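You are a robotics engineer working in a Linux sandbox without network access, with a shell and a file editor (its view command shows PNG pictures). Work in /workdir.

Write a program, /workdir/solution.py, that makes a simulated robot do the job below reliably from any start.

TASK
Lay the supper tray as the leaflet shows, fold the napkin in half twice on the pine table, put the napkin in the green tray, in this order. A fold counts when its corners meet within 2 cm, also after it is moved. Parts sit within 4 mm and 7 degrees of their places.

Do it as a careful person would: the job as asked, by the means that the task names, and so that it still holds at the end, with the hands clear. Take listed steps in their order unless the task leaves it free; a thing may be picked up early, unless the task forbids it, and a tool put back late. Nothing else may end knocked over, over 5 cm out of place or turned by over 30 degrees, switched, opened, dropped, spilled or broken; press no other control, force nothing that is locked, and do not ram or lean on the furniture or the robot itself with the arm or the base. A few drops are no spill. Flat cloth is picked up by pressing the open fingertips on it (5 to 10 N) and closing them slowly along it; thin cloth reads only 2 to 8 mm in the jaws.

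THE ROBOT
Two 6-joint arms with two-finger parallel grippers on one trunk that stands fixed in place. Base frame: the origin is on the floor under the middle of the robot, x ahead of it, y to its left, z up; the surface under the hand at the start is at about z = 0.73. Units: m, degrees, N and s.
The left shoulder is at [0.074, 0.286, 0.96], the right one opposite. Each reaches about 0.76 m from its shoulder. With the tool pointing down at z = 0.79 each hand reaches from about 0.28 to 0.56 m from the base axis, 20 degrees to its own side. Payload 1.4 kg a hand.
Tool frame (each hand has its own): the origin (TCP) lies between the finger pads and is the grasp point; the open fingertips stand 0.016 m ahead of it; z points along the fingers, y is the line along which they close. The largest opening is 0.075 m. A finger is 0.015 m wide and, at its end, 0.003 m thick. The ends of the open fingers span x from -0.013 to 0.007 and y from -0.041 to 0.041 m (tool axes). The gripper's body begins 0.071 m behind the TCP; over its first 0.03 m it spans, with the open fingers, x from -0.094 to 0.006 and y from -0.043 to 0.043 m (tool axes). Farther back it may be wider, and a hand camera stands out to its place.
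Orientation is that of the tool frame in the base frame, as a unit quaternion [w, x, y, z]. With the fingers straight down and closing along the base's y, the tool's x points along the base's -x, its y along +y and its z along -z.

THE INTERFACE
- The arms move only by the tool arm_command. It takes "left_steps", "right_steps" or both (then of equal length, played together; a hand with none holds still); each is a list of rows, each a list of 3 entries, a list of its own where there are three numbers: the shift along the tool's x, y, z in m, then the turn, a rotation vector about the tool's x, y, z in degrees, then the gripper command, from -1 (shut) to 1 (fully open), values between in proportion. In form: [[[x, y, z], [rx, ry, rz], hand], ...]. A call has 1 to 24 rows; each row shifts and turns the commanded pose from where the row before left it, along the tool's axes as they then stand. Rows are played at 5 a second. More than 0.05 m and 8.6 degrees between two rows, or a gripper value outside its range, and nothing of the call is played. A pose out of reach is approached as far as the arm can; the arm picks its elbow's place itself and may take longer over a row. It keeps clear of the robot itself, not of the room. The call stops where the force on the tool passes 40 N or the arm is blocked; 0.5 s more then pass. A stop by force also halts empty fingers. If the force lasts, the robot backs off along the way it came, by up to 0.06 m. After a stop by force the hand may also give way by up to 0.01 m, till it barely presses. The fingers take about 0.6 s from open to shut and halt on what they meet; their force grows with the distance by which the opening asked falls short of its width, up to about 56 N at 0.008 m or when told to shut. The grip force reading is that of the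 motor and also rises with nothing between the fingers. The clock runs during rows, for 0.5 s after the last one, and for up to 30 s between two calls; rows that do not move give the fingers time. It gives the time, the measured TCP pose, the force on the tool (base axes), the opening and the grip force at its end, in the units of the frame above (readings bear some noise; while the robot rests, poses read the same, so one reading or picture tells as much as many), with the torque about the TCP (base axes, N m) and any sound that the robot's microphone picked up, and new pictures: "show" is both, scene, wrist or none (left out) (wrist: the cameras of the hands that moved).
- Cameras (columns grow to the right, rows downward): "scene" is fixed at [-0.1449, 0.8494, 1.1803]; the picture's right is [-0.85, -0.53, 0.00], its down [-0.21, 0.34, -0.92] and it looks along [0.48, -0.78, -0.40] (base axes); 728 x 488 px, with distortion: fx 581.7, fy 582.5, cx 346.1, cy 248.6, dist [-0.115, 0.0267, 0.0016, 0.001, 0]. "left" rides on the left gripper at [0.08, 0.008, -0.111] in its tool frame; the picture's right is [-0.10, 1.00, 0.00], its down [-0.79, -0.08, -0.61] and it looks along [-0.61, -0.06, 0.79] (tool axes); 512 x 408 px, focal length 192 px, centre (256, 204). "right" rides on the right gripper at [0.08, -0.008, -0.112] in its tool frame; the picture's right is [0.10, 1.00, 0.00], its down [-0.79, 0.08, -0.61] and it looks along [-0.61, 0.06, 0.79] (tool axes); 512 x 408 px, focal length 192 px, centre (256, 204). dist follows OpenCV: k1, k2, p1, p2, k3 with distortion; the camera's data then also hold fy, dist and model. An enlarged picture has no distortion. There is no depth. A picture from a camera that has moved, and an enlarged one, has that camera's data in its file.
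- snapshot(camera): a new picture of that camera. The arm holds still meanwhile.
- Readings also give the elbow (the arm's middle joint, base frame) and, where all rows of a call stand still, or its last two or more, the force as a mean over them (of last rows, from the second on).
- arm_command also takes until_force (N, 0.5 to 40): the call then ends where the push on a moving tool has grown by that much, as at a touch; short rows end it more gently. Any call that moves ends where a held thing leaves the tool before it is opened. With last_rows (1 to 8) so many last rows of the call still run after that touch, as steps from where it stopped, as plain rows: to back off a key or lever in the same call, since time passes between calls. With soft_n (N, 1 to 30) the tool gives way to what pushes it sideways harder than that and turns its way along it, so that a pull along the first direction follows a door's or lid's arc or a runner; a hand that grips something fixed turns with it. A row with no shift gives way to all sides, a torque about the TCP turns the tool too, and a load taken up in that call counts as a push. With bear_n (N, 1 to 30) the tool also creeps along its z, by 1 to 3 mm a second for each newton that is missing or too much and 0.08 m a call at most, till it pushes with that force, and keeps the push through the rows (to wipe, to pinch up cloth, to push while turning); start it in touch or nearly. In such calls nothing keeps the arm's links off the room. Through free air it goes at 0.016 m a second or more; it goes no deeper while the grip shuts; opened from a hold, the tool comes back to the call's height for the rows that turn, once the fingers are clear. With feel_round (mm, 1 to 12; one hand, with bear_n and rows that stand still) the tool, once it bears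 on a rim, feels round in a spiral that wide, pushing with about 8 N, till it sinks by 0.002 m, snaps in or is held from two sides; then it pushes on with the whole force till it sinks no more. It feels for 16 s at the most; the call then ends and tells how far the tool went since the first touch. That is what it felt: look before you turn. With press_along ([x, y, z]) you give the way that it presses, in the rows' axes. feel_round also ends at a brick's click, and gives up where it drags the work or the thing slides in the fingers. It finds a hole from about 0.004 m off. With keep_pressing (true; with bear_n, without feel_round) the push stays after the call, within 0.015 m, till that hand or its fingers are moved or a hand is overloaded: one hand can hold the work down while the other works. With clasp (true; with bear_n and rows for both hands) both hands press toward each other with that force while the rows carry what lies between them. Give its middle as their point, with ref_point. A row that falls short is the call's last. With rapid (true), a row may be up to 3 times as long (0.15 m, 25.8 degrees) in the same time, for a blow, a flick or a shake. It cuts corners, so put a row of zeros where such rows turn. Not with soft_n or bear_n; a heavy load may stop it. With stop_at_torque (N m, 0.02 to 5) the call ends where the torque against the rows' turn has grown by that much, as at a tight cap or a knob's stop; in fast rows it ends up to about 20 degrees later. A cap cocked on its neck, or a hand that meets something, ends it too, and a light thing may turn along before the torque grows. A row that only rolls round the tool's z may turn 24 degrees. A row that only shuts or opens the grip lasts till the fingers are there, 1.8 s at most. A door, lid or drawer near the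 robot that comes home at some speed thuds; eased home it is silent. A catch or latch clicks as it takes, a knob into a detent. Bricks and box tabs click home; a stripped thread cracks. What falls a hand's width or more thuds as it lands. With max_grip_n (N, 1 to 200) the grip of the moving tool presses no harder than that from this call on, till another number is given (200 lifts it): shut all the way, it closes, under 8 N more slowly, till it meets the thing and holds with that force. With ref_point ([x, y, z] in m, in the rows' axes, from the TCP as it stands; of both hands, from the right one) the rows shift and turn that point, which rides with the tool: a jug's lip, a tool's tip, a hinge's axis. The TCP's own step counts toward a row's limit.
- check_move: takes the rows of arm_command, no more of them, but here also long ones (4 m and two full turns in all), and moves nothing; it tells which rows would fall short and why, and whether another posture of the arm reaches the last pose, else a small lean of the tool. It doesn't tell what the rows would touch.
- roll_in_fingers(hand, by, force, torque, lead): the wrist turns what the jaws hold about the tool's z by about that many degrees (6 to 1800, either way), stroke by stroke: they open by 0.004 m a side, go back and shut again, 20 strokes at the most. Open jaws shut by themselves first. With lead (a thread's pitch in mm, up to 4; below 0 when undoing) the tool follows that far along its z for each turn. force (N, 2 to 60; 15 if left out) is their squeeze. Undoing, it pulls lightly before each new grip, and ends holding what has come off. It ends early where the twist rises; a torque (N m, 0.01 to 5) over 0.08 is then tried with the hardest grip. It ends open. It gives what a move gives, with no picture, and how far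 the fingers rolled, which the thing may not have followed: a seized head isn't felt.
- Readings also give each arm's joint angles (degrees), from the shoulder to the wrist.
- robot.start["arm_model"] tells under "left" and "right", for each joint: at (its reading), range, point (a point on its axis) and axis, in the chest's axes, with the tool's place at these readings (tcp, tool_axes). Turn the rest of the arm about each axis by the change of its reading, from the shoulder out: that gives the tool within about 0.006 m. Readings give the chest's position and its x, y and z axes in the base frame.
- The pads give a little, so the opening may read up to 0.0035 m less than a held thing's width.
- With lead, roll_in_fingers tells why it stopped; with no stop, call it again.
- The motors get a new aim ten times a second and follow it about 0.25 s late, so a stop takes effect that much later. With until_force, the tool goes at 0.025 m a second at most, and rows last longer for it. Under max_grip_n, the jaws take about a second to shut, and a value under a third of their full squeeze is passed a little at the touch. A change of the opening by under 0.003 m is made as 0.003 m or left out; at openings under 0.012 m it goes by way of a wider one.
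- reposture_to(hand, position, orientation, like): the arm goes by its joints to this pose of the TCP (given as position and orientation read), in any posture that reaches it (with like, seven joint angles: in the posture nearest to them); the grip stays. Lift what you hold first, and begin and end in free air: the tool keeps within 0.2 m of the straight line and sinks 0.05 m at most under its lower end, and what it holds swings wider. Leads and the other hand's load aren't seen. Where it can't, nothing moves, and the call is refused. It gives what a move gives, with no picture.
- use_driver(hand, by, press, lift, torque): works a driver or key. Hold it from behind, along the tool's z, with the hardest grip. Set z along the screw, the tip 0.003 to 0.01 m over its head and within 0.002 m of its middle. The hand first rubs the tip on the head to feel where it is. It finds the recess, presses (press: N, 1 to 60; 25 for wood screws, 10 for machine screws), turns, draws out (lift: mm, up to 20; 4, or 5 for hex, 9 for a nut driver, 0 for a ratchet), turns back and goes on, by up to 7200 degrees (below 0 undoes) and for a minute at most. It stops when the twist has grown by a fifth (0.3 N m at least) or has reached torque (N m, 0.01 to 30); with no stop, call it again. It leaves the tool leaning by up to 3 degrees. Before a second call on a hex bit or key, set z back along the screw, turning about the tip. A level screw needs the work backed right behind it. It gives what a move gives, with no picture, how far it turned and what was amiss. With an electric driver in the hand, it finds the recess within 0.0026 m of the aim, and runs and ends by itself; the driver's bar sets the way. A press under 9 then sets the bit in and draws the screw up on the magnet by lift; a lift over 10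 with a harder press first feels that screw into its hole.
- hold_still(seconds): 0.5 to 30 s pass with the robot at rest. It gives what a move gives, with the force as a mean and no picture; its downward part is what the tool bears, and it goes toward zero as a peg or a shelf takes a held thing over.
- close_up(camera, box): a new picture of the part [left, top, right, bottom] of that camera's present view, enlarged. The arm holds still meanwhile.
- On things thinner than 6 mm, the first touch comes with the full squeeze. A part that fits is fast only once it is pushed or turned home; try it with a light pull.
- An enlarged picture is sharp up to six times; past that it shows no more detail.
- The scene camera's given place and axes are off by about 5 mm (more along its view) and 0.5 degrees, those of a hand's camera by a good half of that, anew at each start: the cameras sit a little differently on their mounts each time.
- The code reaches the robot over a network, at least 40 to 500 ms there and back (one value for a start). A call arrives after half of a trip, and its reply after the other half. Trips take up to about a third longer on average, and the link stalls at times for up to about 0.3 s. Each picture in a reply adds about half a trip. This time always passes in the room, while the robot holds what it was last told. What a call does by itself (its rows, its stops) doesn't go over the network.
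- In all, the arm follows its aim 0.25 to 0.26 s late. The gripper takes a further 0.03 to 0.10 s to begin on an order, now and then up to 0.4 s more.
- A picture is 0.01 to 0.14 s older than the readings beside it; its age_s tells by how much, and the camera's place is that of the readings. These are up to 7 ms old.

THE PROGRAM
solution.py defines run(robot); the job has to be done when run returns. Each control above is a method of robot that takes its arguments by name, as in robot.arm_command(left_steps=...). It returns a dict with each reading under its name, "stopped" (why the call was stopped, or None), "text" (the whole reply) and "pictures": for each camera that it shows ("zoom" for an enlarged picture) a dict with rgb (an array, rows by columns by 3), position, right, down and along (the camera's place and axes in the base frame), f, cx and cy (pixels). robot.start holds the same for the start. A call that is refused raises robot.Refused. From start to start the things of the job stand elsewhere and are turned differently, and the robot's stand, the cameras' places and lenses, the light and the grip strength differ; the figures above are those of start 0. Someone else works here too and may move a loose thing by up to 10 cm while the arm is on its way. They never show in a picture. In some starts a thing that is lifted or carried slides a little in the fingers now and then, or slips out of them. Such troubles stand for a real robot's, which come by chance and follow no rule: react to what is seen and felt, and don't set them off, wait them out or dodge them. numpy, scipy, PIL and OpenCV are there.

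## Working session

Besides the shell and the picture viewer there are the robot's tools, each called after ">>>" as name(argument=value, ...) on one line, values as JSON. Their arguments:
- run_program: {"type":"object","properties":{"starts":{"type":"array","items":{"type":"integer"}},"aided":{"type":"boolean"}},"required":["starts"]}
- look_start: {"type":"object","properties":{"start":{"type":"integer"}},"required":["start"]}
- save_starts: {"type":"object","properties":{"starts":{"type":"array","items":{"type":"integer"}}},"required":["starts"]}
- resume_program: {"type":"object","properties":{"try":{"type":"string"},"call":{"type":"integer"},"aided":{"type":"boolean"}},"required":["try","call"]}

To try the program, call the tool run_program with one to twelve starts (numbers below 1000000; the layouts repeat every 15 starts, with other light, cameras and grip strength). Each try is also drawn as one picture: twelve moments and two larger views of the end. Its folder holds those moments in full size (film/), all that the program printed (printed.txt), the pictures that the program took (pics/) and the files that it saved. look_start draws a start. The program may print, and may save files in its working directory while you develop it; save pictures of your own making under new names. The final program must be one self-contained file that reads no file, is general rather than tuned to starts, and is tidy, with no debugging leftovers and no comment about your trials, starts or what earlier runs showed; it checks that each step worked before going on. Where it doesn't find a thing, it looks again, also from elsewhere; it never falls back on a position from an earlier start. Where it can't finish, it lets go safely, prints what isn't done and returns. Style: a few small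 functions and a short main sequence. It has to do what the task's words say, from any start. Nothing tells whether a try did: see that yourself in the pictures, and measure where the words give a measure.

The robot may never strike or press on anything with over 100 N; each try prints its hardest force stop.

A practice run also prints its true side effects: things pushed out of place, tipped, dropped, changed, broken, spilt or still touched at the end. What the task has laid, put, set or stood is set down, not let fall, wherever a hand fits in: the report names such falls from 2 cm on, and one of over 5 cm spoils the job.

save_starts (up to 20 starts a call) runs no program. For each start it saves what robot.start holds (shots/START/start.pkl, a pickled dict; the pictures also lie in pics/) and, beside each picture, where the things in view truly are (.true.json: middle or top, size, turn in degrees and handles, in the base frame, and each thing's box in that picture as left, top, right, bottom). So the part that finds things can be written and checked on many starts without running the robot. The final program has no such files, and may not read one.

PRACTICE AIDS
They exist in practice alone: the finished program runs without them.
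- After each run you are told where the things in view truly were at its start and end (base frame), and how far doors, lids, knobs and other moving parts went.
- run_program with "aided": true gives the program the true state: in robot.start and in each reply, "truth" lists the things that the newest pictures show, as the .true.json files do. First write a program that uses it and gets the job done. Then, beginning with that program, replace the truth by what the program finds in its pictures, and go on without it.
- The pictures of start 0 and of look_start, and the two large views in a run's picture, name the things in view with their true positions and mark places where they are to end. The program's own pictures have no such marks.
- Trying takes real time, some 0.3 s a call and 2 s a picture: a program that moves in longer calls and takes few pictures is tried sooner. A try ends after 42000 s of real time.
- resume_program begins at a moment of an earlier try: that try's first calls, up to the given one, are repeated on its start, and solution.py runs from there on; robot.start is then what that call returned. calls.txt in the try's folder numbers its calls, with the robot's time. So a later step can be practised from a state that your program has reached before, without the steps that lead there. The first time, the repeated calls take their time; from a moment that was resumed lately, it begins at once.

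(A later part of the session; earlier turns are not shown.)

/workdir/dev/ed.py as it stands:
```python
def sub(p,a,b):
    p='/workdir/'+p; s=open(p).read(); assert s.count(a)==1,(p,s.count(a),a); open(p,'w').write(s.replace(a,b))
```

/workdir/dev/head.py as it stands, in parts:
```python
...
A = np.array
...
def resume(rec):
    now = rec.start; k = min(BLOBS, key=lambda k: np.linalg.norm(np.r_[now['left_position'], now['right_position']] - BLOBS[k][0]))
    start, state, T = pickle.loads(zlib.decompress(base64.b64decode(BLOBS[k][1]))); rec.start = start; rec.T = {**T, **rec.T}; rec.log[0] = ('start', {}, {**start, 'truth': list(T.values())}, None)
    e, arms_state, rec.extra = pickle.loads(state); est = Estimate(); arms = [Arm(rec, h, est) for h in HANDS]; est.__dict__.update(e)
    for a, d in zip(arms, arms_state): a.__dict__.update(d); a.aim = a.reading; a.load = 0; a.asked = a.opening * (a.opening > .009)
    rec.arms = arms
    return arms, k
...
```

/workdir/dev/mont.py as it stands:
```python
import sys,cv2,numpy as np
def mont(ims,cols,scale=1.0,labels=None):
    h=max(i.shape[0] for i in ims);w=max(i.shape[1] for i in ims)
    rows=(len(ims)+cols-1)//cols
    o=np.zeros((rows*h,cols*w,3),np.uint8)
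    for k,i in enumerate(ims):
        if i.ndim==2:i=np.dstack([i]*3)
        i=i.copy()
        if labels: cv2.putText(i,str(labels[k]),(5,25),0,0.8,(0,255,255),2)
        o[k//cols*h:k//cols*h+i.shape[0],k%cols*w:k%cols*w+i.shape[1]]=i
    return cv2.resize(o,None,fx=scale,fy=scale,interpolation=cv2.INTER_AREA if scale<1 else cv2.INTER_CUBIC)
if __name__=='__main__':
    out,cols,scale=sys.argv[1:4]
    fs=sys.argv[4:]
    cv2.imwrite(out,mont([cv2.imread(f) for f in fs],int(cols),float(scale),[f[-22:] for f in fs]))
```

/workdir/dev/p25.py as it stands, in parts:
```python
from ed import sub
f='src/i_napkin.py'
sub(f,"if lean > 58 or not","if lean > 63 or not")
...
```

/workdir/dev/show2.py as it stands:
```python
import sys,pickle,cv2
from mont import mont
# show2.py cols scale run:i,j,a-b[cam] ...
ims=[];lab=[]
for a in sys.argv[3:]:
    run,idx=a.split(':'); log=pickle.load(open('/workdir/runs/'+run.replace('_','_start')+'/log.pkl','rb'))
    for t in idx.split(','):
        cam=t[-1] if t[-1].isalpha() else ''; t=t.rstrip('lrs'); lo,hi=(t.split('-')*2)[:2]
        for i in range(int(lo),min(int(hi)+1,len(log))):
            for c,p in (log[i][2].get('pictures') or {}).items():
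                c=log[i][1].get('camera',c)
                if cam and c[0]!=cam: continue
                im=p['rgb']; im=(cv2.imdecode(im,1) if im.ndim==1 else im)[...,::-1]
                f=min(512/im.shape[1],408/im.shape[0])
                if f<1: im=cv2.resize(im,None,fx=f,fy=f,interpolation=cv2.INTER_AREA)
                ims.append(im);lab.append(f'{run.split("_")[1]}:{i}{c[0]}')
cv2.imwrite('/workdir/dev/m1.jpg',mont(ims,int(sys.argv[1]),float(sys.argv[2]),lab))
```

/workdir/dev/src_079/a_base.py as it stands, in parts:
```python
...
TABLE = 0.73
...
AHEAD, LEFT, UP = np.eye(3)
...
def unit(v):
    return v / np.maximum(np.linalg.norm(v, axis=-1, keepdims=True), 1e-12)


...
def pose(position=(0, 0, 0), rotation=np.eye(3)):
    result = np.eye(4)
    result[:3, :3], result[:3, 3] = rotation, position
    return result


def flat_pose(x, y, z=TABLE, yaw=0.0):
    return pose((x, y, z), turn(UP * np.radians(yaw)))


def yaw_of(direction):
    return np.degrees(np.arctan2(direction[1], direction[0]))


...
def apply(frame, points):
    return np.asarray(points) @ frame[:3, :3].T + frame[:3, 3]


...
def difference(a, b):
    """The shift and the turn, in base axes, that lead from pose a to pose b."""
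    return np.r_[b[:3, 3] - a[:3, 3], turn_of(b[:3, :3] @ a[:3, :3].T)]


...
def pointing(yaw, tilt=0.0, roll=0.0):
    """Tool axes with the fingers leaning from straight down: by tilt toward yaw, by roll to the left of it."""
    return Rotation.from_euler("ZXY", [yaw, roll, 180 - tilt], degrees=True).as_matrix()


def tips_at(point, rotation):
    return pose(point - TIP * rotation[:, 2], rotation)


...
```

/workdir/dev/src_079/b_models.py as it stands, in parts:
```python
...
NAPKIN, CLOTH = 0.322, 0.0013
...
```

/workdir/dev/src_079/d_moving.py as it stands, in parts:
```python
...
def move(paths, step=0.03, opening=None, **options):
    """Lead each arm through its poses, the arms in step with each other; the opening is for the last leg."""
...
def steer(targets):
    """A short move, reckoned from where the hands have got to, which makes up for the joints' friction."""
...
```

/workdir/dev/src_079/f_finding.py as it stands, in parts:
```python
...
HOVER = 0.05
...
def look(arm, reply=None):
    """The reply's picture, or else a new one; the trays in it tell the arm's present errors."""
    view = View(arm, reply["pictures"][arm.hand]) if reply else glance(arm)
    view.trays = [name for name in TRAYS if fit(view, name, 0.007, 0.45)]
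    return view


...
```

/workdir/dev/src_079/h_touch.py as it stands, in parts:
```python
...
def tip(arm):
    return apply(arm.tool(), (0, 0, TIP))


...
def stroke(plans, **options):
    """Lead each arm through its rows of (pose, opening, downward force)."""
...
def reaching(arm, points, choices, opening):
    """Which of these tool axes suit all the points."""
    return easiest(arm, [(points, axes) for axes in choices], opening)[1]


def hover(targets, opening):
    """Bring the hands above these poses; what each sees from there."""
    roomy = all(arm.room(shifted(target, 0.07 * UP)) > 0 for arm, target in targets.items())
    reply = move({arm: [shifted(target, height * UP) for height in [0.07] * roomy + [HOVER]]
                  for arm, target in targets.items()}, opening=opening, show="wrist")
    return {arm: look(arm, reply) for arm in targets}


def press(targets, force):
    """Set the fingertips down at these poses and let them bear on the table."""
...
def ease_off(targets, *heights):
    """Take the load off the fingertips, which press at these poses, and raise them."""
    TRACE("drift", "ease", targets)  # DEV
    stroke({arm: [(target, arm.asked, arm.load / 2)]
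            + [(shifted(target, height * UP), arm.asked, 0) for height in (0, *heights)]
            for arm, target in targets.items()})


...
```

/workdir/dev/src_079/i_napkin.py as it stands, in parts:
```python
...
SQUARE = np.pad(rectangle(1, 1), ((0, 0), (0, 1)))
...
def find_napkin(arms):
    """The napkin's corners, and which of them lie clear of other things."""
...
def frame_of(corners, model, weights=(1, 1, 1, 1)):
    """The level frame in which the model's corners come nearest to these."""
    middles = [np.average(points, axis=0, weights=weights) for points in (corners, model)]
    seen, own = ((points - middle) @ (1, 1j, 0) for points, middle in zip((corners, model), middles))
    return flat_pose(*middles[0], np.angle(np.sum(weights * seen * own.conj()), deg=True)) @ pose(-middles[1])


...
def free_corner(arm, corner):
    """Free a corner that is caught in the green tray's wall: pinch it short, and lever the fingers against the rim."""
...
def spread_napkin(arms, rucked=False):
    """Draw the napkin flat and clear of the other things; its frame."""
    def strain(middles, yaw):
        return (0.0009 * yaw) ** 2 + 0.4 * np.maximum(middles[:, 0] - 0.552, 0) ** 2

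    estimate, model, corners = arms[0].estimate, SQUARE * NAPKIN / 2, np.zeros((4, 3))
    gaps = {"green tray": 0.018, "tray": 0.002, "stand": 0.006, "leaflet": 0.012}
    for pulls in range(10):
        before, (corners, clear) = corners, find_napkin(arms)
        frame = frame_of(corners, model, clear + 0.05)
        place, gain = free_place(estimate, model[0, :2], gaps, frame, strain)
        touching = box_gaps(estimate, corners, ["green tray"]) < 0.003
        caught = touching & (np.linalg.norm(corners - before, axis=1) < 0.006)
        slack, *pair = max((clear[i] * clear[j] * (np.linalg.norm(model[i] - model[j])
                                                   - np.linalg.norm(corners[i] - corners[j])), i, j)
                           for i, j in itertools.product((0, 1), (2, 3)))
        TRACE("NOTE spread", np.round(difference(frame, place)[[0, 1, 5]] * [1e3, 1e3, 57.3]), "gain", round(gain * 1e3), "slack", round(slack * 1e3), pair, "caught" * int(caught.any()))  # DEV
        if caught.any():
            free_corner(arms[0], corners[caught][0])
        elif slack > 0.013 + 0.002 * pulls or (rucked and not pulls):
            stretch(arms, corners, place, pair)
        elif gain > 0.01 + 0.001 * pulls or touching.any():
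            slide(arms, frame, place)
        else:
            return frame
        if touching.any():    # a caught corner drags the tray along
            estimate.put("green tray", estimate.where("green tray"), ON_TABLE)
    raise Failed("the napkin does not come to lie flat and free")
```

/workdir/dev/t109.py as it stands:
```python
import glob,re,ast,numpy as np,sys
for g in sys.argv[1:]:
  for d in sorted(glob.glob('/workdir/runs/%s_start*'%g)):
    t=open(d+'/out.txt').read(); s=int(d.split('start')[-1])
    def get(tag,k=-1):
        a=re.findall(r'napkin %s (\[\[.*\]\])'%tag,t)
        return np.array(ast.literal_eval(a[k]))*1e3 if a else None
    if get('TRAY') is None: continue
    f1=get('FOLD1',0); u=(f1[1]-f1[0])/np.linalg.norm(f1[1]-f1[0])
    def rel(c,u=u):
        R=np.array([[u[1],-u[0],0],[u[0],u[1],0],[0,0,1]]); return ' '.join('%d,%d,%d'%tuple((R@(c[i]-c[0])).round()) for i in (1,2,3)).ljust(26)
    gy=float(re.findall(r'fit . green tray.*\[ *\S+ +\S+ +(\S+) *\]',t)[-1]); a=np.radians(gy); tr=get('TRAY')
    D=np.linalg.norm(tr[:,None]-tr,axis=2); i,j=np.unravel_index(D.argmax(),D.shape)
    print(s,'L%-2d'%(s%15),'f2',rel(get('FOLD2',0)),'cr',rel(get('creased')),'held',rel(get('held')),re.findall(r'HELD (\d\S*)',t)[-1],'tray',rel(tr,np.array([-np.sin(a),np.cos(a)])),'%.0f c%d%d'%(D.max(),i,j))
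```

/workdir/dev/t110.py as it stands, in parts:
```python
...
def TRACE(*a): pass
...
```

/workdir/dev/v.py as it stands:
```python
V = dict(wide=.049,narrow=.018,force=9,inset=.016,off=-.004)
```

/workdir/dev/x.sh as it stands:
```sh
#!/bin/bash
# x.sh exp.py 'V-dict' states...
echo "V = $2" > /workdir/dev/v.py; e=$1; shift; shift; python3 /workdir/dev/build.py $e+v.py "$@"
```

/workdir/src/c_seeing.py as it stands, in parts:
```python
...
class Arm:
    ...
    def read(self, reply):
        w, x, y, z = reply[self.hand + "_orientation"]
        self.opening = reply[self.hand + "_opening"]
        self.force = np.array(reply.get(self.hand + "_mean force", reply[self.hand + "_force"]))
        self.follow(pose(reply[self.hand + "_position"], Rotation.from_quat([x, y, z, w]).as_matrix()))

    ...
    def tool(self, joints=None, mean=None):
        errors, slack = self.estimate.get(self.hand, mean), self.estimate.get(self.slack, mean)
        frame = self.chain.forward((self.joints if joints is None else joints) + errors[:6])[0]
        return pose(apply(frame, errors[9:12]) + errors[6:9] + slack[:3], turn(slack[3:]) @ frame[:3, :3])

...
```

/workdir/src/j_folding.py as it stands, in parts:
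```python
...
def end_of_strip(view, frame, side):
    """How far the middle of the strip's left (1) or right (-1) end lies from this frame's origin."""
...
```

```bash
cd /workdir/dev; python3 t109.py 079; for s in 304 319 334; do echo == $s; grep "napkin \|NOTE spread" ../runs/079_start$s/out.txt | sed -n '5,40p' | cut -c1-140 | grep -v "wings\|pressed\|scooped\|carried\|held"; done
```

```text
291 L6  f2 4,-4,1 3,8,3 -4,8,0        cr 3,0,1 3,10,3 -4,8,0        held 3,-1,1 2,10,3 -5,8,0       2.0 tray 2,3,0 1,14,1 -6,9,-1       14 c02
292 L7  f2 3,1,1 -3,15,3 -9,3,0       cr 2,2,1 -2,16,3 -9,2,0       held 2,3,0 -2,17,2 -9,3,-1      2.0 tray 2,4,0 -1,17,2 -8,3,-1      17 c02
294 L9  f2 -6,-9,0 -10,0,8 -6,8,0     cr -2,-1,1 -6,7,3 -6,8,0      held -2,0,1 -6,8,4 -6,8,0       2.3 tray -3,3,2 -8,9,3 -6,7,0       12 c02
295 L10 f2 -4,-3,0 -8,9,7 -6,16,0     cr -4,1,1 -8,15,3 -6,16,0     held -6,2,1 -9,17,3 -6,16,0     2.2 tray -5,2,1 -8,16,3 -7,14,0     18 c02
296 L11 f2 -7,-10,0 -12,0,8 -8,6,0    cr -5,-1,0 -10,7,6 -8,7,-1    held -5,-1,0 -10,7,6 -8,7,-1    2.6 tray -7,2,1 -12,8,4 -9,6,-1     15 c02
299 L14 f2 6,-5,0 3,3,2 -5,0,-1       cr 7,-4,0 5,1,2 -4,-1,-1      held 6,-3,1 7,7,2 -5,0,-1       1.8 tray 2,2,0 5,9,1 -5,3,-1        12 c23
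304 L4  f2 -3,-7,2 -3,0,10 -4,10,0    cr 0,0,2 -1,5,11 -6,8,0       held 0,0,2 0,6,11 -5,9,0        2.1 tray -1,2,1 -2,6,7 -7,2,-1      10 c23
309 L9  f2 -4,-4,2 -11,14,21 -7,7,0   cr -3,-2,2 -11,16,21 -6,7,0   held -3,0,2 -10,22,22 -6,8,0    2.5 tray -4,0,1 -11,20,20 -7,6,-1   30 c02
319 L4  f2 -1,0,3 -11,15,18 -11,6,-1  cr -2,2,2 -13,17,18 -12,6,-1  held -2,2,2 -13,19,18 -11,6,-1  2.2 tray -1,4,1 -11,18,13 -11,7,-1  25 c02
334 L4  f2 -4,-5,0 -7,12,4 -6,7,-1    cr -5,-3,0 -8,15,4 -7,6,-1    held -5,-3,1 -7,14,4 -6,6,-1    2.2 tray -3,0,1 -5,18,9 -7,9,0      20 c02
== 304
  napkin seen [[0.687, -0.152, 0.731], [0.711, 0.171, 0.731], [0.414, 0.133, 0.745], [0.379, -0.077, 0.731]] 0.774 0.87
   NOTE spread [  8. -17.   7.] gain 74 slack 55 [1, 3] 
  napkin seen [[0.727, -0.138, 0.731], [0.685, 0.181, 0.731], [0.392, 0.123, 0.746], [0.421, -0.145, 0.731]] 0.759 0.9
   NOTE spread [  2. -19.  -2.] gain 10 slack 47 [1, 2] 
  napkin seen [[0.724, -0.137, 0.731], [0.683, 0.181, 0.731], [0.398, 0.13, 0.742], [0.411, -0.165, 0.731]] 0.747 0.96
   NOTE spread [  8. -15.  -2.] gain 8 slack 23 [1, 3] 
  napkin seen [[0.716, -0.137, 0.731], [0.669, 0.178, 0.731], [0.391, 0.133, 0.741], [0.404, -0.158, 0.731]] 0.748 0.91
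   NOTE spread [ 18. -16.  -2.] gain 24 slack 25 [1, 2] 
  napkin seen [[0.721, -0.136, 0.731], [0.666, 0.179, 0.731], [0.381, 0.131, 0.748], [0.41, -0.175, 0.731]] 0.748 0.94
   NOTE spread [ 15. -11.  -3.] gain 11 slack 20 [1, 3] 
  napkin seen [[0.721, -0.136, 0.731], [0.666, 0.179, 0.731], [0.381, 0.131, 0.748], [0.41, -0.175, 0.731]] 0.748 0.94
   NOTE spread [ 16. -12.  -3.] gain 11 slack 19 [1, 3] 
  napkin seen [[0.73, -0.149, 0.731], [0.679, 0.165, 0.731], [0.372, 0.125, 0.746], [0.418, -0.182, 0.731]] 0.748 0.98
   NOTE spread [ 9. -3. -2.] gain 3 slack 12 [0, 2] 
  napkin gathered [[0.72, -0.146, 0.731], [0.66, 0.17, 0.731], [0.379, 0.129, 0.743], [0.427, -0.185, 0.731]] 0.751 0.93
  napkin pinched [[0.715, -0.148, 0.731], [0.655, 0.168, 0.731], [0.382, 0.123, 0.746], [0.446, -0.184, 0.731]] 0.756 0.89
  napkin seen [[0.67, -0.296, 0.731], [0.618, 0.02, 0.735], [0.617, 0.027, 0.737], [0.665, -0.286, 0.731]] 0.746 0.53
  napkin FOLD1 [[0.67, -0.296, 0.731], [0.618, 0.02, 0.735], [0.617, 0.027, 0.737], [0.665, -0.286, 0.731]] 0.746 0.53
  napkin down [[0.666, -0.275, 0.731], [0.656, -0.257, 0.781], [0.642, -0.208, 0.753], [0.661, -0.266, 0.731]] 0.781 0.25
  napkin seen [[0.667, -0.275, 0.731], [0.665, -0.282, 0.733], [0.664, -0.276, 0.741], [0.661, -0.266, 0.731]] 0.758 0.27
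  napkin FOLD2 [[0.667, -0.275, 0.731], [0.665, -0.282, 0.733], [0.664, -0.276, 0.741], [0.661, -0.266, 0.731]] 0.758 0.27
  napkin creased [[0.668, -0.266, 0.731], [0.668, -0.266, 0.733], [0.666, -0.261, 0.742], [0.661, -0.259, 0.731]] 0.757 0.27
  napkin drawn [[0.657, -0.216, 0.731], [0.657, -0.215, 0.733], [0.656, -0.211, 0.742], [0.651, -0.209, 0.731]] 0.757 0.27
  napkin TRAY [[0.514, 0.211, 0.737], [0.513, 0.213, 0.738], [0.511, 0.217, 0.744], [0.507, 0.212, 0.736]] 0.762 0.27
== 319
  napkin seen [[0.687, -0.147, 0.731], [0.715, 0.175, 0.731], [0.432, 0.15, 0.735], [0.392, -0.089, 0.731]] 0.772 0.86
   NOTE spread [ 20. -55.   9.] gain 212 slack 0 [1, 3] 
  napkin seen [[0.731, -0.176, 0.731], [0.723, 0.146, 0.731], [0.432, 0.15, 0.735], [0.417, -0.153, 0.731]] 0.751 0.97
   NOTE spread [ -9. -19.   6.] gain 40 slack 23 [0, 2] caught
  napkin seen [[0.704, -0.16, 0.731], [0.701, 0.164, 0.731], [0.422, 0.109, 0.731], [0.396, -0.117, 0.731]] 0.763 0.84
   NOTE spread [  2. -13.   1.] gain 11 slack 72 [1, 3] 
  napkin seen [[0.71, -0.138, 0.731], [0.661, 0.172, 0.731], [0.402, 0.138, 0.737], [0.411, -0.152, 0.731]] 0.758 0.87
   NOTE spread [ 23. -32.  -3.] gain 53 slack 42 [1, 2] 
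  napkin seen [[0.721, -0.139, 0.731], [0.662, 0.172, 0.731], [0.367, 0.116, 0.75], [0.414, -0.179, 0.731]] 0.75 0.92
   NOTE spread [ 22. -23.  -5.] gain 21 slack 26 [1, 3] 
  napkin seen [[0.733, -0.18, 0.731], [0.703, 0.137, 0.731], [0.397, 0.117, 0.749], [0.421, -0.182, 0.731]] 0.749 0.94
   NOTE spread [-1. -4.  1.] gain 4 slack 24 [0, 2] 
  napkin seen [[0.733, -0.18, 0.731], [0.703, 0.137, 0.731], [0.397, 0.117, 0.749], [0.421, -0.182, 0.731]] 0.749 0.94
   NOTE spread [-1. -5.  1.] gain 4 slack 24 [0, 2] 
  napkin seen [[0.73, -0.187, 0.731], [0.713, 0.132, 0.731], [0.399, 0.117, 0.744], [0.414, -0.195, 0.731]] 0.745 0.99
   NOTE spread [-1.  3.  2.] gain 1 slack 13 [1, 3] 
  napkin gathered [[0.714, -0.188, 0.731], [0.697, 0.134, 0.731], [0.412, 0.121, 0.742], [0.426, -0.195, 0.731]] 0.752 0.92
  napkin pinched [[0.711, -0.187, 0.731], [0.688, 0.136, 0.731], [0.411, 0.117, 0.744], [0.431, -0.196, 0.731]] 0.755 0.9
  napkin seen [[0.671, -0.292, 0.731], [0.611, 0.025, 0.736], [0.599, 0.023, 0.737], [0.66, -0.283, 0.731]] 0.746 0.53
  napkin FOLD1 [[0.671, -0.292, 0.731], [0.611, 0.025, 0.736], [0.599, 0.023, 0.737], [0.66, -0.283, 0.731]] 0.746 0.53
  napkin down [[0.67, -0.278, 0.731], [0.643, -0.207, 0.773], [0.626, -0.205, 0.754], [0.658, -0.274, 0.731]] 0.777 0.26
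  napkin seen [[0.67, -0.278, 0.732], [0.669, -0.278, 0.735], [0.656, -0.265, 0.75], [0.658, -0.274, 0.731]] 0.757 0.27
  napkin FOLD2 [[0.67, -0.278, 0.732], [0.669, -0.278, 0.735], [0.656, -0.265, 0.75], [0.658, -0.274, 0.731]] 0.757 0.27
  napkin creased [[0.67, -0.273, 0.732], [0.668, -0.271, 0.734], [0.654, -0.259, 0.75], [0.657, -0.269, 0.731]] 0.755 0.27
  napkin drawn [[0.658, -0.225, 0.732], [0.656, -0.223, 0.734], [0.642, -0.209, 0.75], [0.646, -0.221, 0.731]] 0.756 0.27
  napkin TRAY [[0.517, 0.189, 0.737], [0.515, 0.193, 0.738], [0.503, 0.205, 0.75], [0.505, 0.194, 0.736]] 0.76 0.27
== 334
  napkin seen [[0.683, -0.147, 0.731], [0.711, 0.176, 0.731], [0.433, 0.155, 0.735], [0.38, -0.073, 0.731]] 0.77 0.84
   NOTE spread [ 25. -51.  10.] gain 216 slack 0 [1, 3] 
  napkin seen [[0.73, -0.17, 0.731], [0.72, 0.148, 0.731], [0.433, 0.155, 0.735], [0.418, -0.139, 0.731]] 0.756 0.92
   NOTE spread [ -8. -23.   6.] gain 57 slack 35 [0, 2] caught
  napkin seen [[0.706, -0.154, 0.731], [0.705, 0.17, 0.731], [0.451, 0.133, 0.731], [0.396, -0.108, 0.731]] 0.768 0.85
   NOTE spread [ -3. -19.   4.] gain 35 slack 76 [1, 3] 
  napkin seen [[0.705, -0.122, 0.731], [0.651, 0.182, 0.731], [0.414, 0.143, 0.736], [0.407, -0.147, 0.731]] 0.754 0.86
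   NOTE spread [ 32. -34.  -4.] gain 73 slack 43 [1, 2] 
  napkin seen [[0.718, -0.123, 0.731], [0.646, 0.185, 0.731], [0.42, 0.126, 0.751], [0.414, -0.174, 0.731]] 0.752 0.88
   NOTE spread [ 21. -25.  -6.] gain 17 slack 52 [1, 3] 
  napkin seen [[0.718, -0.141, 0.731], [0.657, 0.164, 0.731], [0.422, 0.134, 0.745], [0.412, -0.166, 0.731]] 0.75 0.87
   NOTE spread [ 19. -18.  -2.] gain 30 slack 37 [0, 2] 
  napkin seen [[0.733, -0.173, 0.731], [0.703, 0.146, 0.732], [0.456, 0.111, 0.76], [0.417, -0.19, 0.731]] 0.76 0.94
   NOTE spread [-7.  4.  1.] gain 2 slack 44 [1, 3] 
  napkin seen [[0.724, -0.144, 0.731], [0.665, 0.161, 0.732], [0.414, 0.118, 0.766], [0.414, -0.174, 0.731]] 0.766 0.9
   NOTE spread [ 16. -15.  -3.] gain 19 slack 29 [0, 2] 
  napkin seen [[0.724, -0.144, 0.731], [0.665, 0.161, 0.732], [0.414, 0.118, 0.766], [0.414, -0.174, 0.731]] 0.766 0.9
   NOTE spread [ 16. -15.  -3.] gain 20 slack 29 [0, 2] 
  napkin seen [[0.733, -0.172, 0.731], [0.709, 0.144, 0.731], [0.395, 0.124, 0.735], [0.417, -0.191, 0.731]] 0.739 1.0
   NOTE spread [-1. -2.  1.] gain 2 slack 5 [1, 3] 
  napkin gathered [[0.721, -0.173, 0.731], [0.692, 0.147, 0.731], [0.409, 0.127, 0.734], [0.429, -0.19, 0.731]] 0.751 0.93
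  napkin pinched [[0.715, -0.174, 0.731], [0.688, 0.146, 0.731], [0.408, 0.123, 0.735], [0.439, -0.191, 0.731]] 0.747 0.9
  napkin seen [[0.67, -0.3, 0.732], [0.613, 0.014, 0.732], [0.605, 0.014, 0.732], [0.664, -0.294, 0.731]] 0.745 0.53
  napkin FOLD1 [[0.67, -0.3, 0.732], [0.613, 0.014, 0.732], [0.605, 0.014, 0.732], [0.664, -0.294, 0.731]] 0.745 0.53
  napkin down [[0.67, -0.291, 0.732], [0.628, -0.209, 0.757], [0.621, -0.212, 0.758], [0.663, -0.286, 0.731]] 0.77 0.26
  napkin seen [[0.67, -0.291, 0.732], [0.667, -0.297, 0.732], [0.661, -0.28, 0.736], [0.663, -0.285, 0.731]] 0.758 0.27
  napkin FOLD2 [[0.67, -0.291, 0.732], [0.667, -0.297, 0.732], [0.661, -0.28, 0.736], [0.663, -0.285, 0.731]] 0.758 0.27
  napkin creased [[0.671, -0.287, 0.732], [0.667, -0.291, 0.732], [0.661, -0.274, 0.736], [0.663, -0.282, 0.731]] 0.758 0.27
  napkin drawn [[0.658, -0.238, 0.732], [0.654, -0.242, 0.733], [0.649, -0.225, 0.735], [0.651, -0.233, 0.731]] 0.757 0.27
  napkin TRAY [[0.522, 0.202, 0.736], [0.519, 0.201, 0.737], [0.513, 0.218, 0.745], [0.513, 0.209, 0.736]] 0.761 0.27
```

```bash
cd /workdir/dev; python3 - <<'E'
from ed import sub
sub('src/i_napkin.py','''        caught = touching & (np.linalg.norm(corners - before, axis=1) < 0.006)
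''','''        stayed = touching & (np.linalg.norm(corners - before, axis=1) < 0.006)
''')
sub('src/i_napkin.py','''        TRACE("NOTE spread", np.round(difference(frame, place)[[0, 1, 5]] * [1e3, 1e3, 57.3]), "gain", round(gain * 1e3), "slack", round(slack * 1e3), pair, "caught" * int(caught.any()))  # DEV
        if caught.any():
            free_corner(arms[0], corners[caught][0])
''','''        # A corner that merely lies beside the wall lets the rest of the napkin come to its place.
        caught = stayed.any() and (caught or gain + slack > 0.017)
        TRACE("NOTE spread", np.round(difference(frame, place)[[0, 1, 5]] * [1e3, 1e3, 57.3]), "gain", round(gain * 1e3), "slack", round(slack * 1e3), pair, "caught" * int(caught))  # DEV
        if caught:
            free_corner(arms[0], corners[stayed][0])
''')
sub('src/i_napkin.py','''or touching.any():
            slide''','''or (touching & ~stayed).any():
            slide''')
sub('src/i_napkin.py','''    estimate, model, corners = arms[0].estimate, SQUARE * NAPKIN / 2, np.zeros((4, 3))''','''    estimate, model, corners, caught = arms[0].estimate, SQUARE * NAPKIN / 2, np.zeros((4, 3)), False''')
E
for s in 304 309 319 334; do echo $s $(grep -B12 "NOTE strip \[" ../runs/079_start$s/out.txt | grep -o "^#[0-9]* t" | tail -1) $(grep -B40 "napkin gathered" ../runs/079_start$s/out.txt | grep "wrist" | grep -o "^#[0-9]*" | tail -1) $(grep -B12 "napkin wings" ../runs/079_start$s/out.txt | grep "wrist" | grep -o "^#[0-9]*" | tail -1) $(grep -B12 "napkin FOLD2" ../runs/079_start$s/out.txt | grep "wrist" | grep -o "^#[0-9]*" | tail -1); done
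```

```text
304 #279 t #280 #353 #355
309 #266 t #267 #313 #315
319 #296 t #297 #343 #345
334 #296 t #297 #342 #344
```

```bash
cd /workdir/dev; python3 show2.py 4 0.75 079_309:266l,267l,313r,315r 079_319:296l,297l,343r,345r 079_334:296l,297l,342r,344r
```

```text
(no output)
```

View /workdir/dev/m1.jpg

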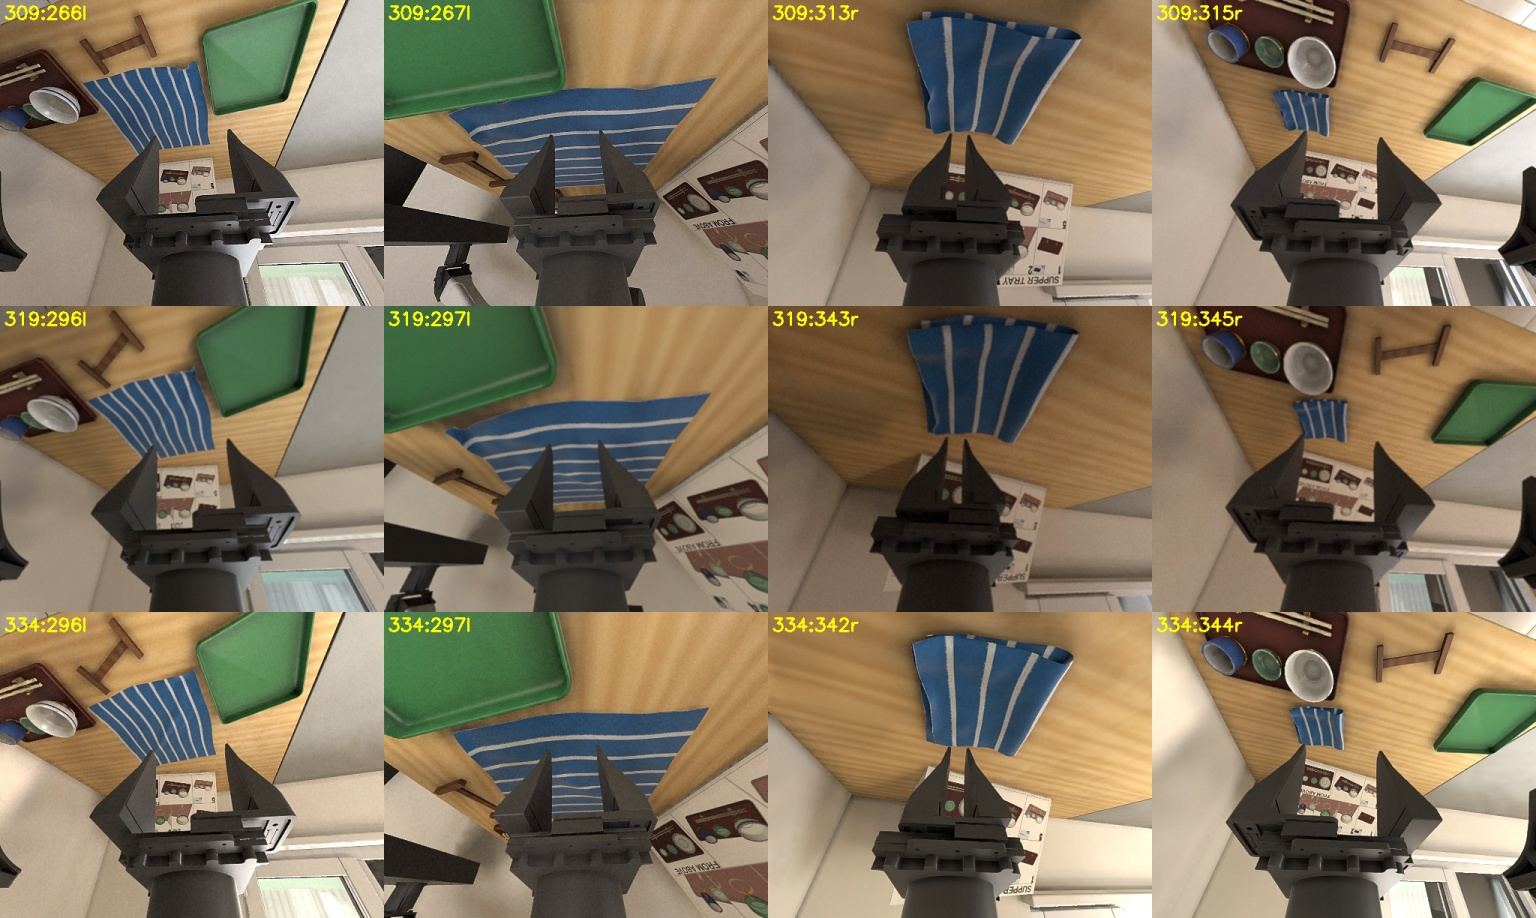

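```bash
cd /workdir/dev; cat > e41.py <<'E'
def iron_corner(arm, end):
    points = apply(end, [(0.04, 0.045, 0.05), (0.04, 0.045, 0.011), (V['x'] + .003, V['y'] - .003, 0.01), (V['x'], V['y'], 3 * CLOTH)])
    axes = reaching(arm, points, [end[:3, :3] @ pointing(V['yaw'], tilt) for tilt in (20, 15, 25, 30, 10, 35, 5)], V['w'])
    way = [tips_at(point, axes) for point in points]
    move({arm: way[:1]}, opening=V['w'])
    move({arm: way[1:2]}, step=0.012)
    steer({arm: way[1]})
    move({arm: way[2:3]}, step=0.008)
    TRACE('tips', arm); TRACE('napkin', 'stroked')
    stroke({arm: [(way[3], arm.asked, force) for force in (0, 3, 6, 8, 8, 8)]})
    TRACE('tips', arm); TRACE('napkin', 'pressed')
    ease_off({arm: way[3]}, 0.01, 0.025, HOVER)
    TRACE('tips', arm); TRACE('napkin', 'ironed')
def main(r):
    arms, k = resume(r); left, right = arms
    c = A(r.T['napkin']['own_corners']); print('  napkin start', c.tolist())
    yaw = yaw_of(right.tool()[:3, 2])
    end = flat_pose(*tip(right)[:2], TABLE, yaw) @ pose((0, -0.04, 0))
    end = end @ pose(end_of_strip(look(right), end, -1))
    print('end', end[:3, 3], yaw, np.round(apply(np.linalg.inv(end), c) * 1e3))
    iron_corner(right, end)
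E
cat > t118.py <<'E'
import sys,glob,re,ast,numpy as np,itertools
for g in sys.argv[1:]:
  for d in sorted(glob.glob('/workdir/runs/%s_start*'%g)):
    print(d.split('/')[-1],end=': ')
    for m in re.finditer(r'napkin (\w+) (\[\[.*\]\])',open(d+'/out.txt').read()):
        c=np.array(ast.literal_eval(m[2]))*1e3
        print(m[1],(c[2]-c[0]).round().astype(int),'max %.0f'%max(np.linalg.norm(a-b) for a,b in itertools.combinations(c,2)),end=' | ')
    print()
E
./x.sh e41.py "dict(x=.068,y=.01,yaw=0,w=.012)" 079_309:313 079_319:343 079_334:342
```

```text
2004 lines
```

>>> resume_program(try="079_start309", call=313, aided=true)

```text
start 309: the program ran to its end; ended at 437 s after 10 calls; force stops 0; side effects: none; picture: runs/081_start309/film.png
truly, at the start (base frame, m): rice bowl middle [0.616, -0.17, 0.757], turned 131.0 degrees; relish dish middle [0.693, -0.307, 0.743], turned 80.0 degrees; tea cup middle [0.561, -0.358, 0.759], turned -165.0 degrees; long chopstick middle [0.319, 0.01, 0.747], turned 93.0 degrees; long chopstick middle [0.357, 0.012, 0.747], turned 93.0 degrees; napkin middle [0.54, 0.046, 0.732], its own corners [[0.688, -0.137, 0.731], [0.719, 0.184, 0.731], [0.404, 0.191, 0.768], [0.368, -0.093, 0.734]], 100% lying open; pine table top [0.648, -0.01, 0.73], turned 90.0 degrees; basket top [0.452, 0.296, 0.735], turned -90.0 degrees; supper tray middle [0.383, -0.285, 0.742], turned -90.0 degrees; chopstick stand middle [0.338, 0.011, 0.736], turned -87.0 degrees; green tray middle [0.452, 0.296, 0.745], turned -90.0 degrees
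truly, at the end (base frame, m): rice bowl middle [0.404, -0.208, 0.762], turned 136.0 degrees; relish dish middle [0.413, -0.303, 0.748], turned 171.0 degrees; tea cup middle [0.412, -0.379, 0.764], turned -165.0 degrees; long chopstick middle [0.32, -0.284, 0.753], turned 90.0 degrees; long chopstick middle [0.332, -0.283, 0.753], turned 90.0 degrees; napkin middle [0.584, -0.226, 0.734], its own corners [[0.671, -0.294, 0.731], [0.669, -0.298, 0.732], [0.665, -0.284, 0.745], [0.664, -0.288, 0.731]], 27% lying open; pine table top [0.648, -0.01, 0.73], turned 90.0 degrees; basket top [0.452, 0.294, 0.735], turned -90.0 degrees; supper tray middle [0.383, -0.285, 0.742], turned -90.0 degrees; supper tray leaflet middle [0.89, -0.057, 0.863], turned -94.0 degrees; green tray middle [0.452, 0.294, 0.745], turned -90.0 degrees; chopstick stand middle [0.338, 0.011, 0.736], turned -87.0 degrees
```

>>> resume_program(try="079_start319", call=343, aided=true)

```text
start 319: the program ran to its end; ended at 480 s after 10 calls; force stops 0; side effects: none; picture: runs/082_start319/film.png
truly, at the start (base frame, m): rice bowl middle [0.593, -0.245, 0.757], turned -170.0 degrees; relish dish middle [0.555, -0.375, 0.743], turned 107.0 degrees; tea cup middle [0.656, -0.368, 0.759], turned 129.0 degrees; long chopstick middle [0.318, -0.061, 0.747], turned 112.0 degrees; long chopstick middle [0.354, -0.047, 0.747], turned 112.0 degrees; napkin middle [0.572, -0.002, 0.731], its own corners [[0.726, -0.18, 0.731], [0.748, 0.142, 0.731], [0.426, 0.169, 0.735], [0.405, -0.153, 0.731]], 100% lying open; pine table top [0.648, -0.06, 0.73], turned 90.0 degrees; basket top [0.424, 0.273, 0.735], turned -80.0 degrees; supper tray middle [0.383, -0.335,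 0.742], turned -90.0 degrees; chopstick stand middle [0.336, -0.054, 0.736], turned -68.0 degrees; green tray middle [0.424, 0.273, 0.745], turned -80.0 degrees
truly, at the end (base frame, m): rice bowl middle [0.406, -0.258, 0.762], turned -167.0 degrees; relish dish middle [0.414, -0.354, 0.748], turned 107.0 degrees; tea cup middle [0.413, -0.429, 0.764], turned 134.0 degrees; long chopstick middle [0.324, -0.336, 0.753], turned 90.0 degrees; long chopstick middle [0.331, -0.336, 0.753], turned 90.0 degrees; napkin middle [0.576, -0.214, 0.734], its own corners [[0.669, -0.278, 0.732], [0.669, -0.278, 0.733], [0.657, -0.267, 0.742], [0.657, -0.274, 0.731]], 27% lying open; pine table top [0.648, -0.06, 0.73], turned 90.0 degrees; basket top [0.429, 0.252, 0.735], turned -79.0 degrees; supper tray leaflet middle [0.882, -0.099, 0.863], turned -101.0 degrees; supper tray middle [0.383, -0.335, 0.742], turned -90.0 degrees; green tray middle [0.429, 0.252, 0.745], turned -79.0 degrees; chopstick stand middle [0.336, -0.054, 0.736], turned -68.0 degrees
```

```bash
cd /workdir/dev; python3 t118.py 081 082; grep -A4 "^end" ../runs/08[12]*/out.txt | cut -c1-150; python3 show2.py 4 0.75 081_309:1-12 082_319:1-12
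```

```text
081_start309: start [-13  12  21] max 27 | stroked [-5  8  6] max 13 | pressed [-7  8  2] max 13 | ironed [-6 10 14] max 20 | 
082_start319: start [-14  13  18] max 26 | stroked [-12  10  10] max 19 | pressed [-17  10   2] max 20 | ironed [-12  11  11] max 20 | 
../runs/081_start309/out.txt:end [ 0.6108 -0.3012  0.73  ] 8.724865966683792 [[63. -2.  1.]
../runs/081_start309/out.txt- [59. -6.  3.]
../runs/081_start309/out.txt- [52. 12. 22.]
../runs/081_start309/out.txt- [56.  5.  1.]]
../runs/081_start309/out.txt-   reaching right 5 1
--
../runs/082_start319/out.txt:end [ 0.5971 -0.293   0.73  ] 11.37334975242549 [[74.  0.  2.]
../runs/082_start319/out.txt- [73.  1.  5.]
../runs/082_start319/out.txt- [63. 16. 20.]
../runs/082_start319/out.txt- [63.  7.  1.]]
../runs/082_start319/out.txt-   reaching right 3 1
```

View /workdir/dev/m1.jpg

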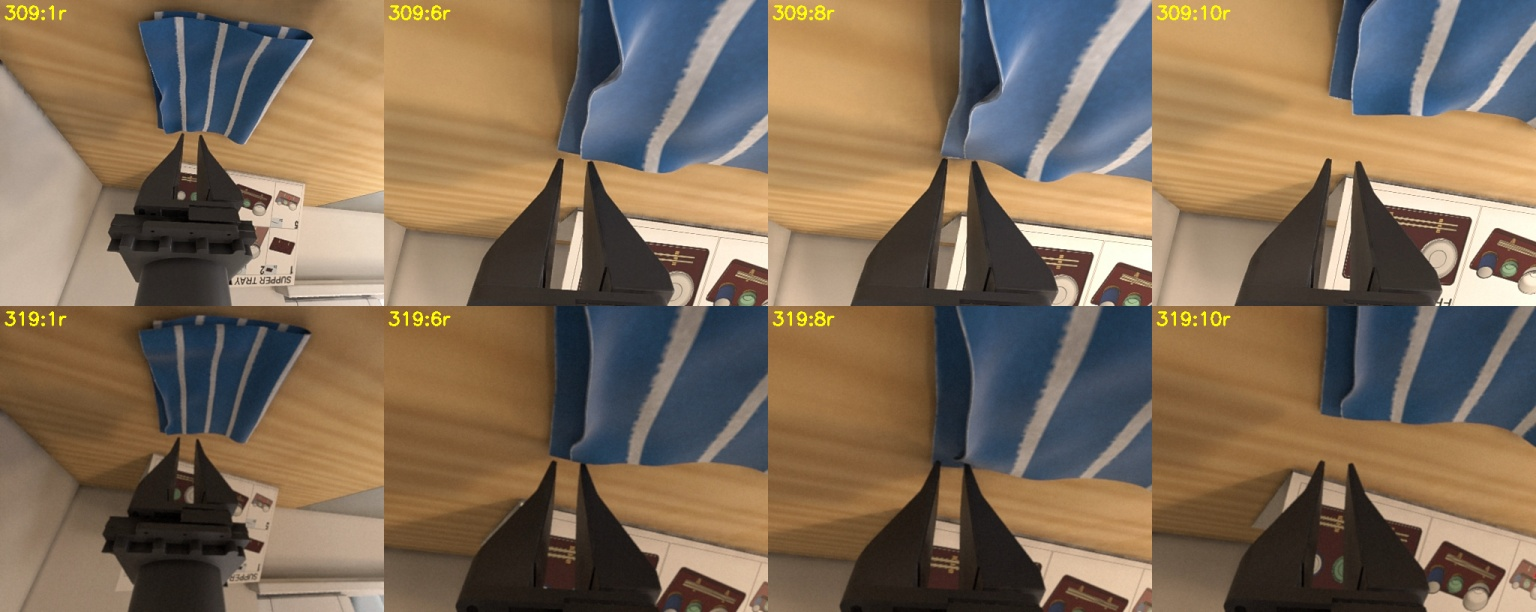

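```bash
cd /workdir/dev
cat > e42.py <<'E'
def iron(arm, corner, inward, spots):
    for along, w in spots:
        point = corner + along * inward
        axes = reaching(arm, [point, point + HOVER * UP], [pointing(yaw_of(inward) + 90, tilt) for tilt in (5, 15)], w)
        target = {arm: tips_at(point + CLOTH * UP, axes)}
        hover(target, w)
        press(target, 9)
        TRACE('tips', arm); TRACE('napkin', 'pressed')
        ease_off(target, 0.01, 0.025, HOVER)
        TRACE('tips', arm); TRACE('napkin', 'ironed')
def main(r):
    arms, k = resume(r); left, right = arms
    corners, clear = find_napkin(arms)
    frame = frame_of(corners, SQUARE * NAPKIN / 2, clear + 0.05)
    print('corner', corners[1], apply(frame, SQUARE[1] * NAPKIN / 2))
    iron(left, corners[1], unit(frame[:3, 3] - corners[1]), V['spots'])
    find_napkin(arms)
E
./x.sh e42.py "dict(spots=[(.023,.026),(.036,.026),(.05,.026),(.03,.045)])" 079_319:296 079_304:279 079_309:266
```

```text
2000 lines
```

>>> resume_program(try="079_start319", call=296, aided=true)

```text
start 319: the program ran to its end; ended at 410 s after 26 calls; force stops 0; side effects: none; picture: runs/083_start319/film.png
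truly, at the start (base frame, m): rice bowl middle [0.593, -0.245, 0.757], turned -170.0 degrees; relish dish middle [0.555, -0.375, 0.743], turned 107.0 degrees; tea cup middle [0.656, -0.368, 0.759], turned 129.0 degrees; long chopstick middle [0.318, -0.061, 0.747], turned 112.0 degrees; long chopstick middle [0.354, -0.047, 0.747], turned 112.0 degrees; napkin middle [0.572, -0.002, 0.731], its own corners [[0.726, -0.18, 0.731], [0.748, 0.142, 0.731], [0.426, 0.169, 0.735], [0.405, -0.153, 0.731]], 100% lying open; pine table top [0.648, -0.06, 0.73], turned 90.0 degrees; basket top [0.424, 0.273, 0.735], turned -80.0 degrees; supper tray middle [0.383, -0.335, 0.742], turned -90.0 degrees; chopstick stand middle [0.336, -0.054, 0.736], turned -68.0 degrees; green tray middle [0.424, 0.273, 0.745], turned -80.0 degrees
truly, at the end (base frame, m): rice bowl middle [0.406, -0.258, 0.762], turned -167.0 degrees; relish dish middle [0.414, -0.354, 0.748], turned 107.0 degrees; tea cup middle [0.413, -0.429, 0.764], turned 134.0 degrees; long chopstick middle [0.324, -0.336, 0.753], turned 90.0 degrees; long chopstick middle [0.331, -0.336, 0.753], turned 90.0 degrees; napkin middle [0.557, -0.027, 0.731], its own corners [[0.73, -0.187, 0.731], [0.713, 0.132, 0.731], [0.396, 0.117, 0.741], [0.414, -0.195, 0.731]], 99% lying open; pine table top [0.648, -0.06, 0.73], turned 90.0 degrees; basket top [0.429, 0.252, 0.735], turned -79.0 degrees; chopstick stand middle [0.336, -0.054, 0.736], turned -68.0 degrees; green tray middle [0.429, 0.252, 0.745], turned -79.0 degrees; supper tray middle [0.383, -0.335, 0.742], turned -90.0 degrees
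```

```bash
cd /workdir/dev; d=$(ls -d ../runs/*_start319 | tail -1); echo $d; grep "napkin\|corner\|Error\|Failed" $d/out.txt | cut -c1-150; python3 show2.py 4 0.75 $(basename $d | sed 's/start//'):3-40l
```

```text
../runs/083_start319
   corners [[711, 136], [402, 123], [411, -200], [722, -187]] [1, 1, 1, 1]
  napkin seen [[0.73, -0.187, 0.731], [0.713, 0.132, 0.731], [0.399, 0.117, 0.744], [0.414, -0.195, 0.731]] 0.745 0.99
corner [0.402  0.1231 0.73  ] [0.3949 0.123  0.73  ]
  napkin pressed [[0.73, -0.187, 0.731], [0.713, 0.132, 0.731], [0.396, 0.116, 0.73], [0.414, -0.195, 0.731]] 0.739 0.99
  napkin ironed [[0.73, -0.187, 0.731], [0.713, 0.132, 0.731], [0.397, 0.116, 0.741], [0.414, -0.195, 0.731]] 0.744 0.99
  napkin pressed [[0.73, -0.187, 0.731], [0.713, 0.132, 0.731], [0.397, 0.118, 0.739], [0.414, -0.195, 0.731]] 0.742 0.99
  napkin ironed [[0.73, -0.187, 0.731], [0.713, 0.132, 0.731], [0.397, 0.117, 0.742], [0.414, -0.195, 0.731]] 0.744 0.99
  napkin pressed [[0.73, -0.187, 0.731], [0.713, 0.132, 0.731], [0.397, 0.116, 0.741], [0.414, -0.195, 0.731]] 0.744 0.99
  napkin ironed [[0.73, -0.187, 0.731], [0.713, 0.132, 0.731], [0.397, 0.117, 0.742], [0.414, -0.195, 0.731]] 0.744 0.99
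  napkin pressed [[0.73, -0.187, 0.731], [0.713, 0.132, 0.731], [0.395, 0.118, 0.73], [0.414, -0.195, 0.731]] 0.738 0.99
  napkin ironed [[0.73, -0.187, 0.731], [0.713, 0.132, 0.731], [0.396, 0.117, 0.741], [0.414, -0.195, 0.731]] 0.744 0.99
   corners [[711, 136], [398, 123], [411, -200], [722, -187]] [1, 1, 1, 1]
  napkin seen [[0.73, -0.187, 0.731], [0.713, 0.132, 0.731], [0.396, 0.117, 0.741], [0.414, -0.195, 0.731]] 0.744 0.99
```

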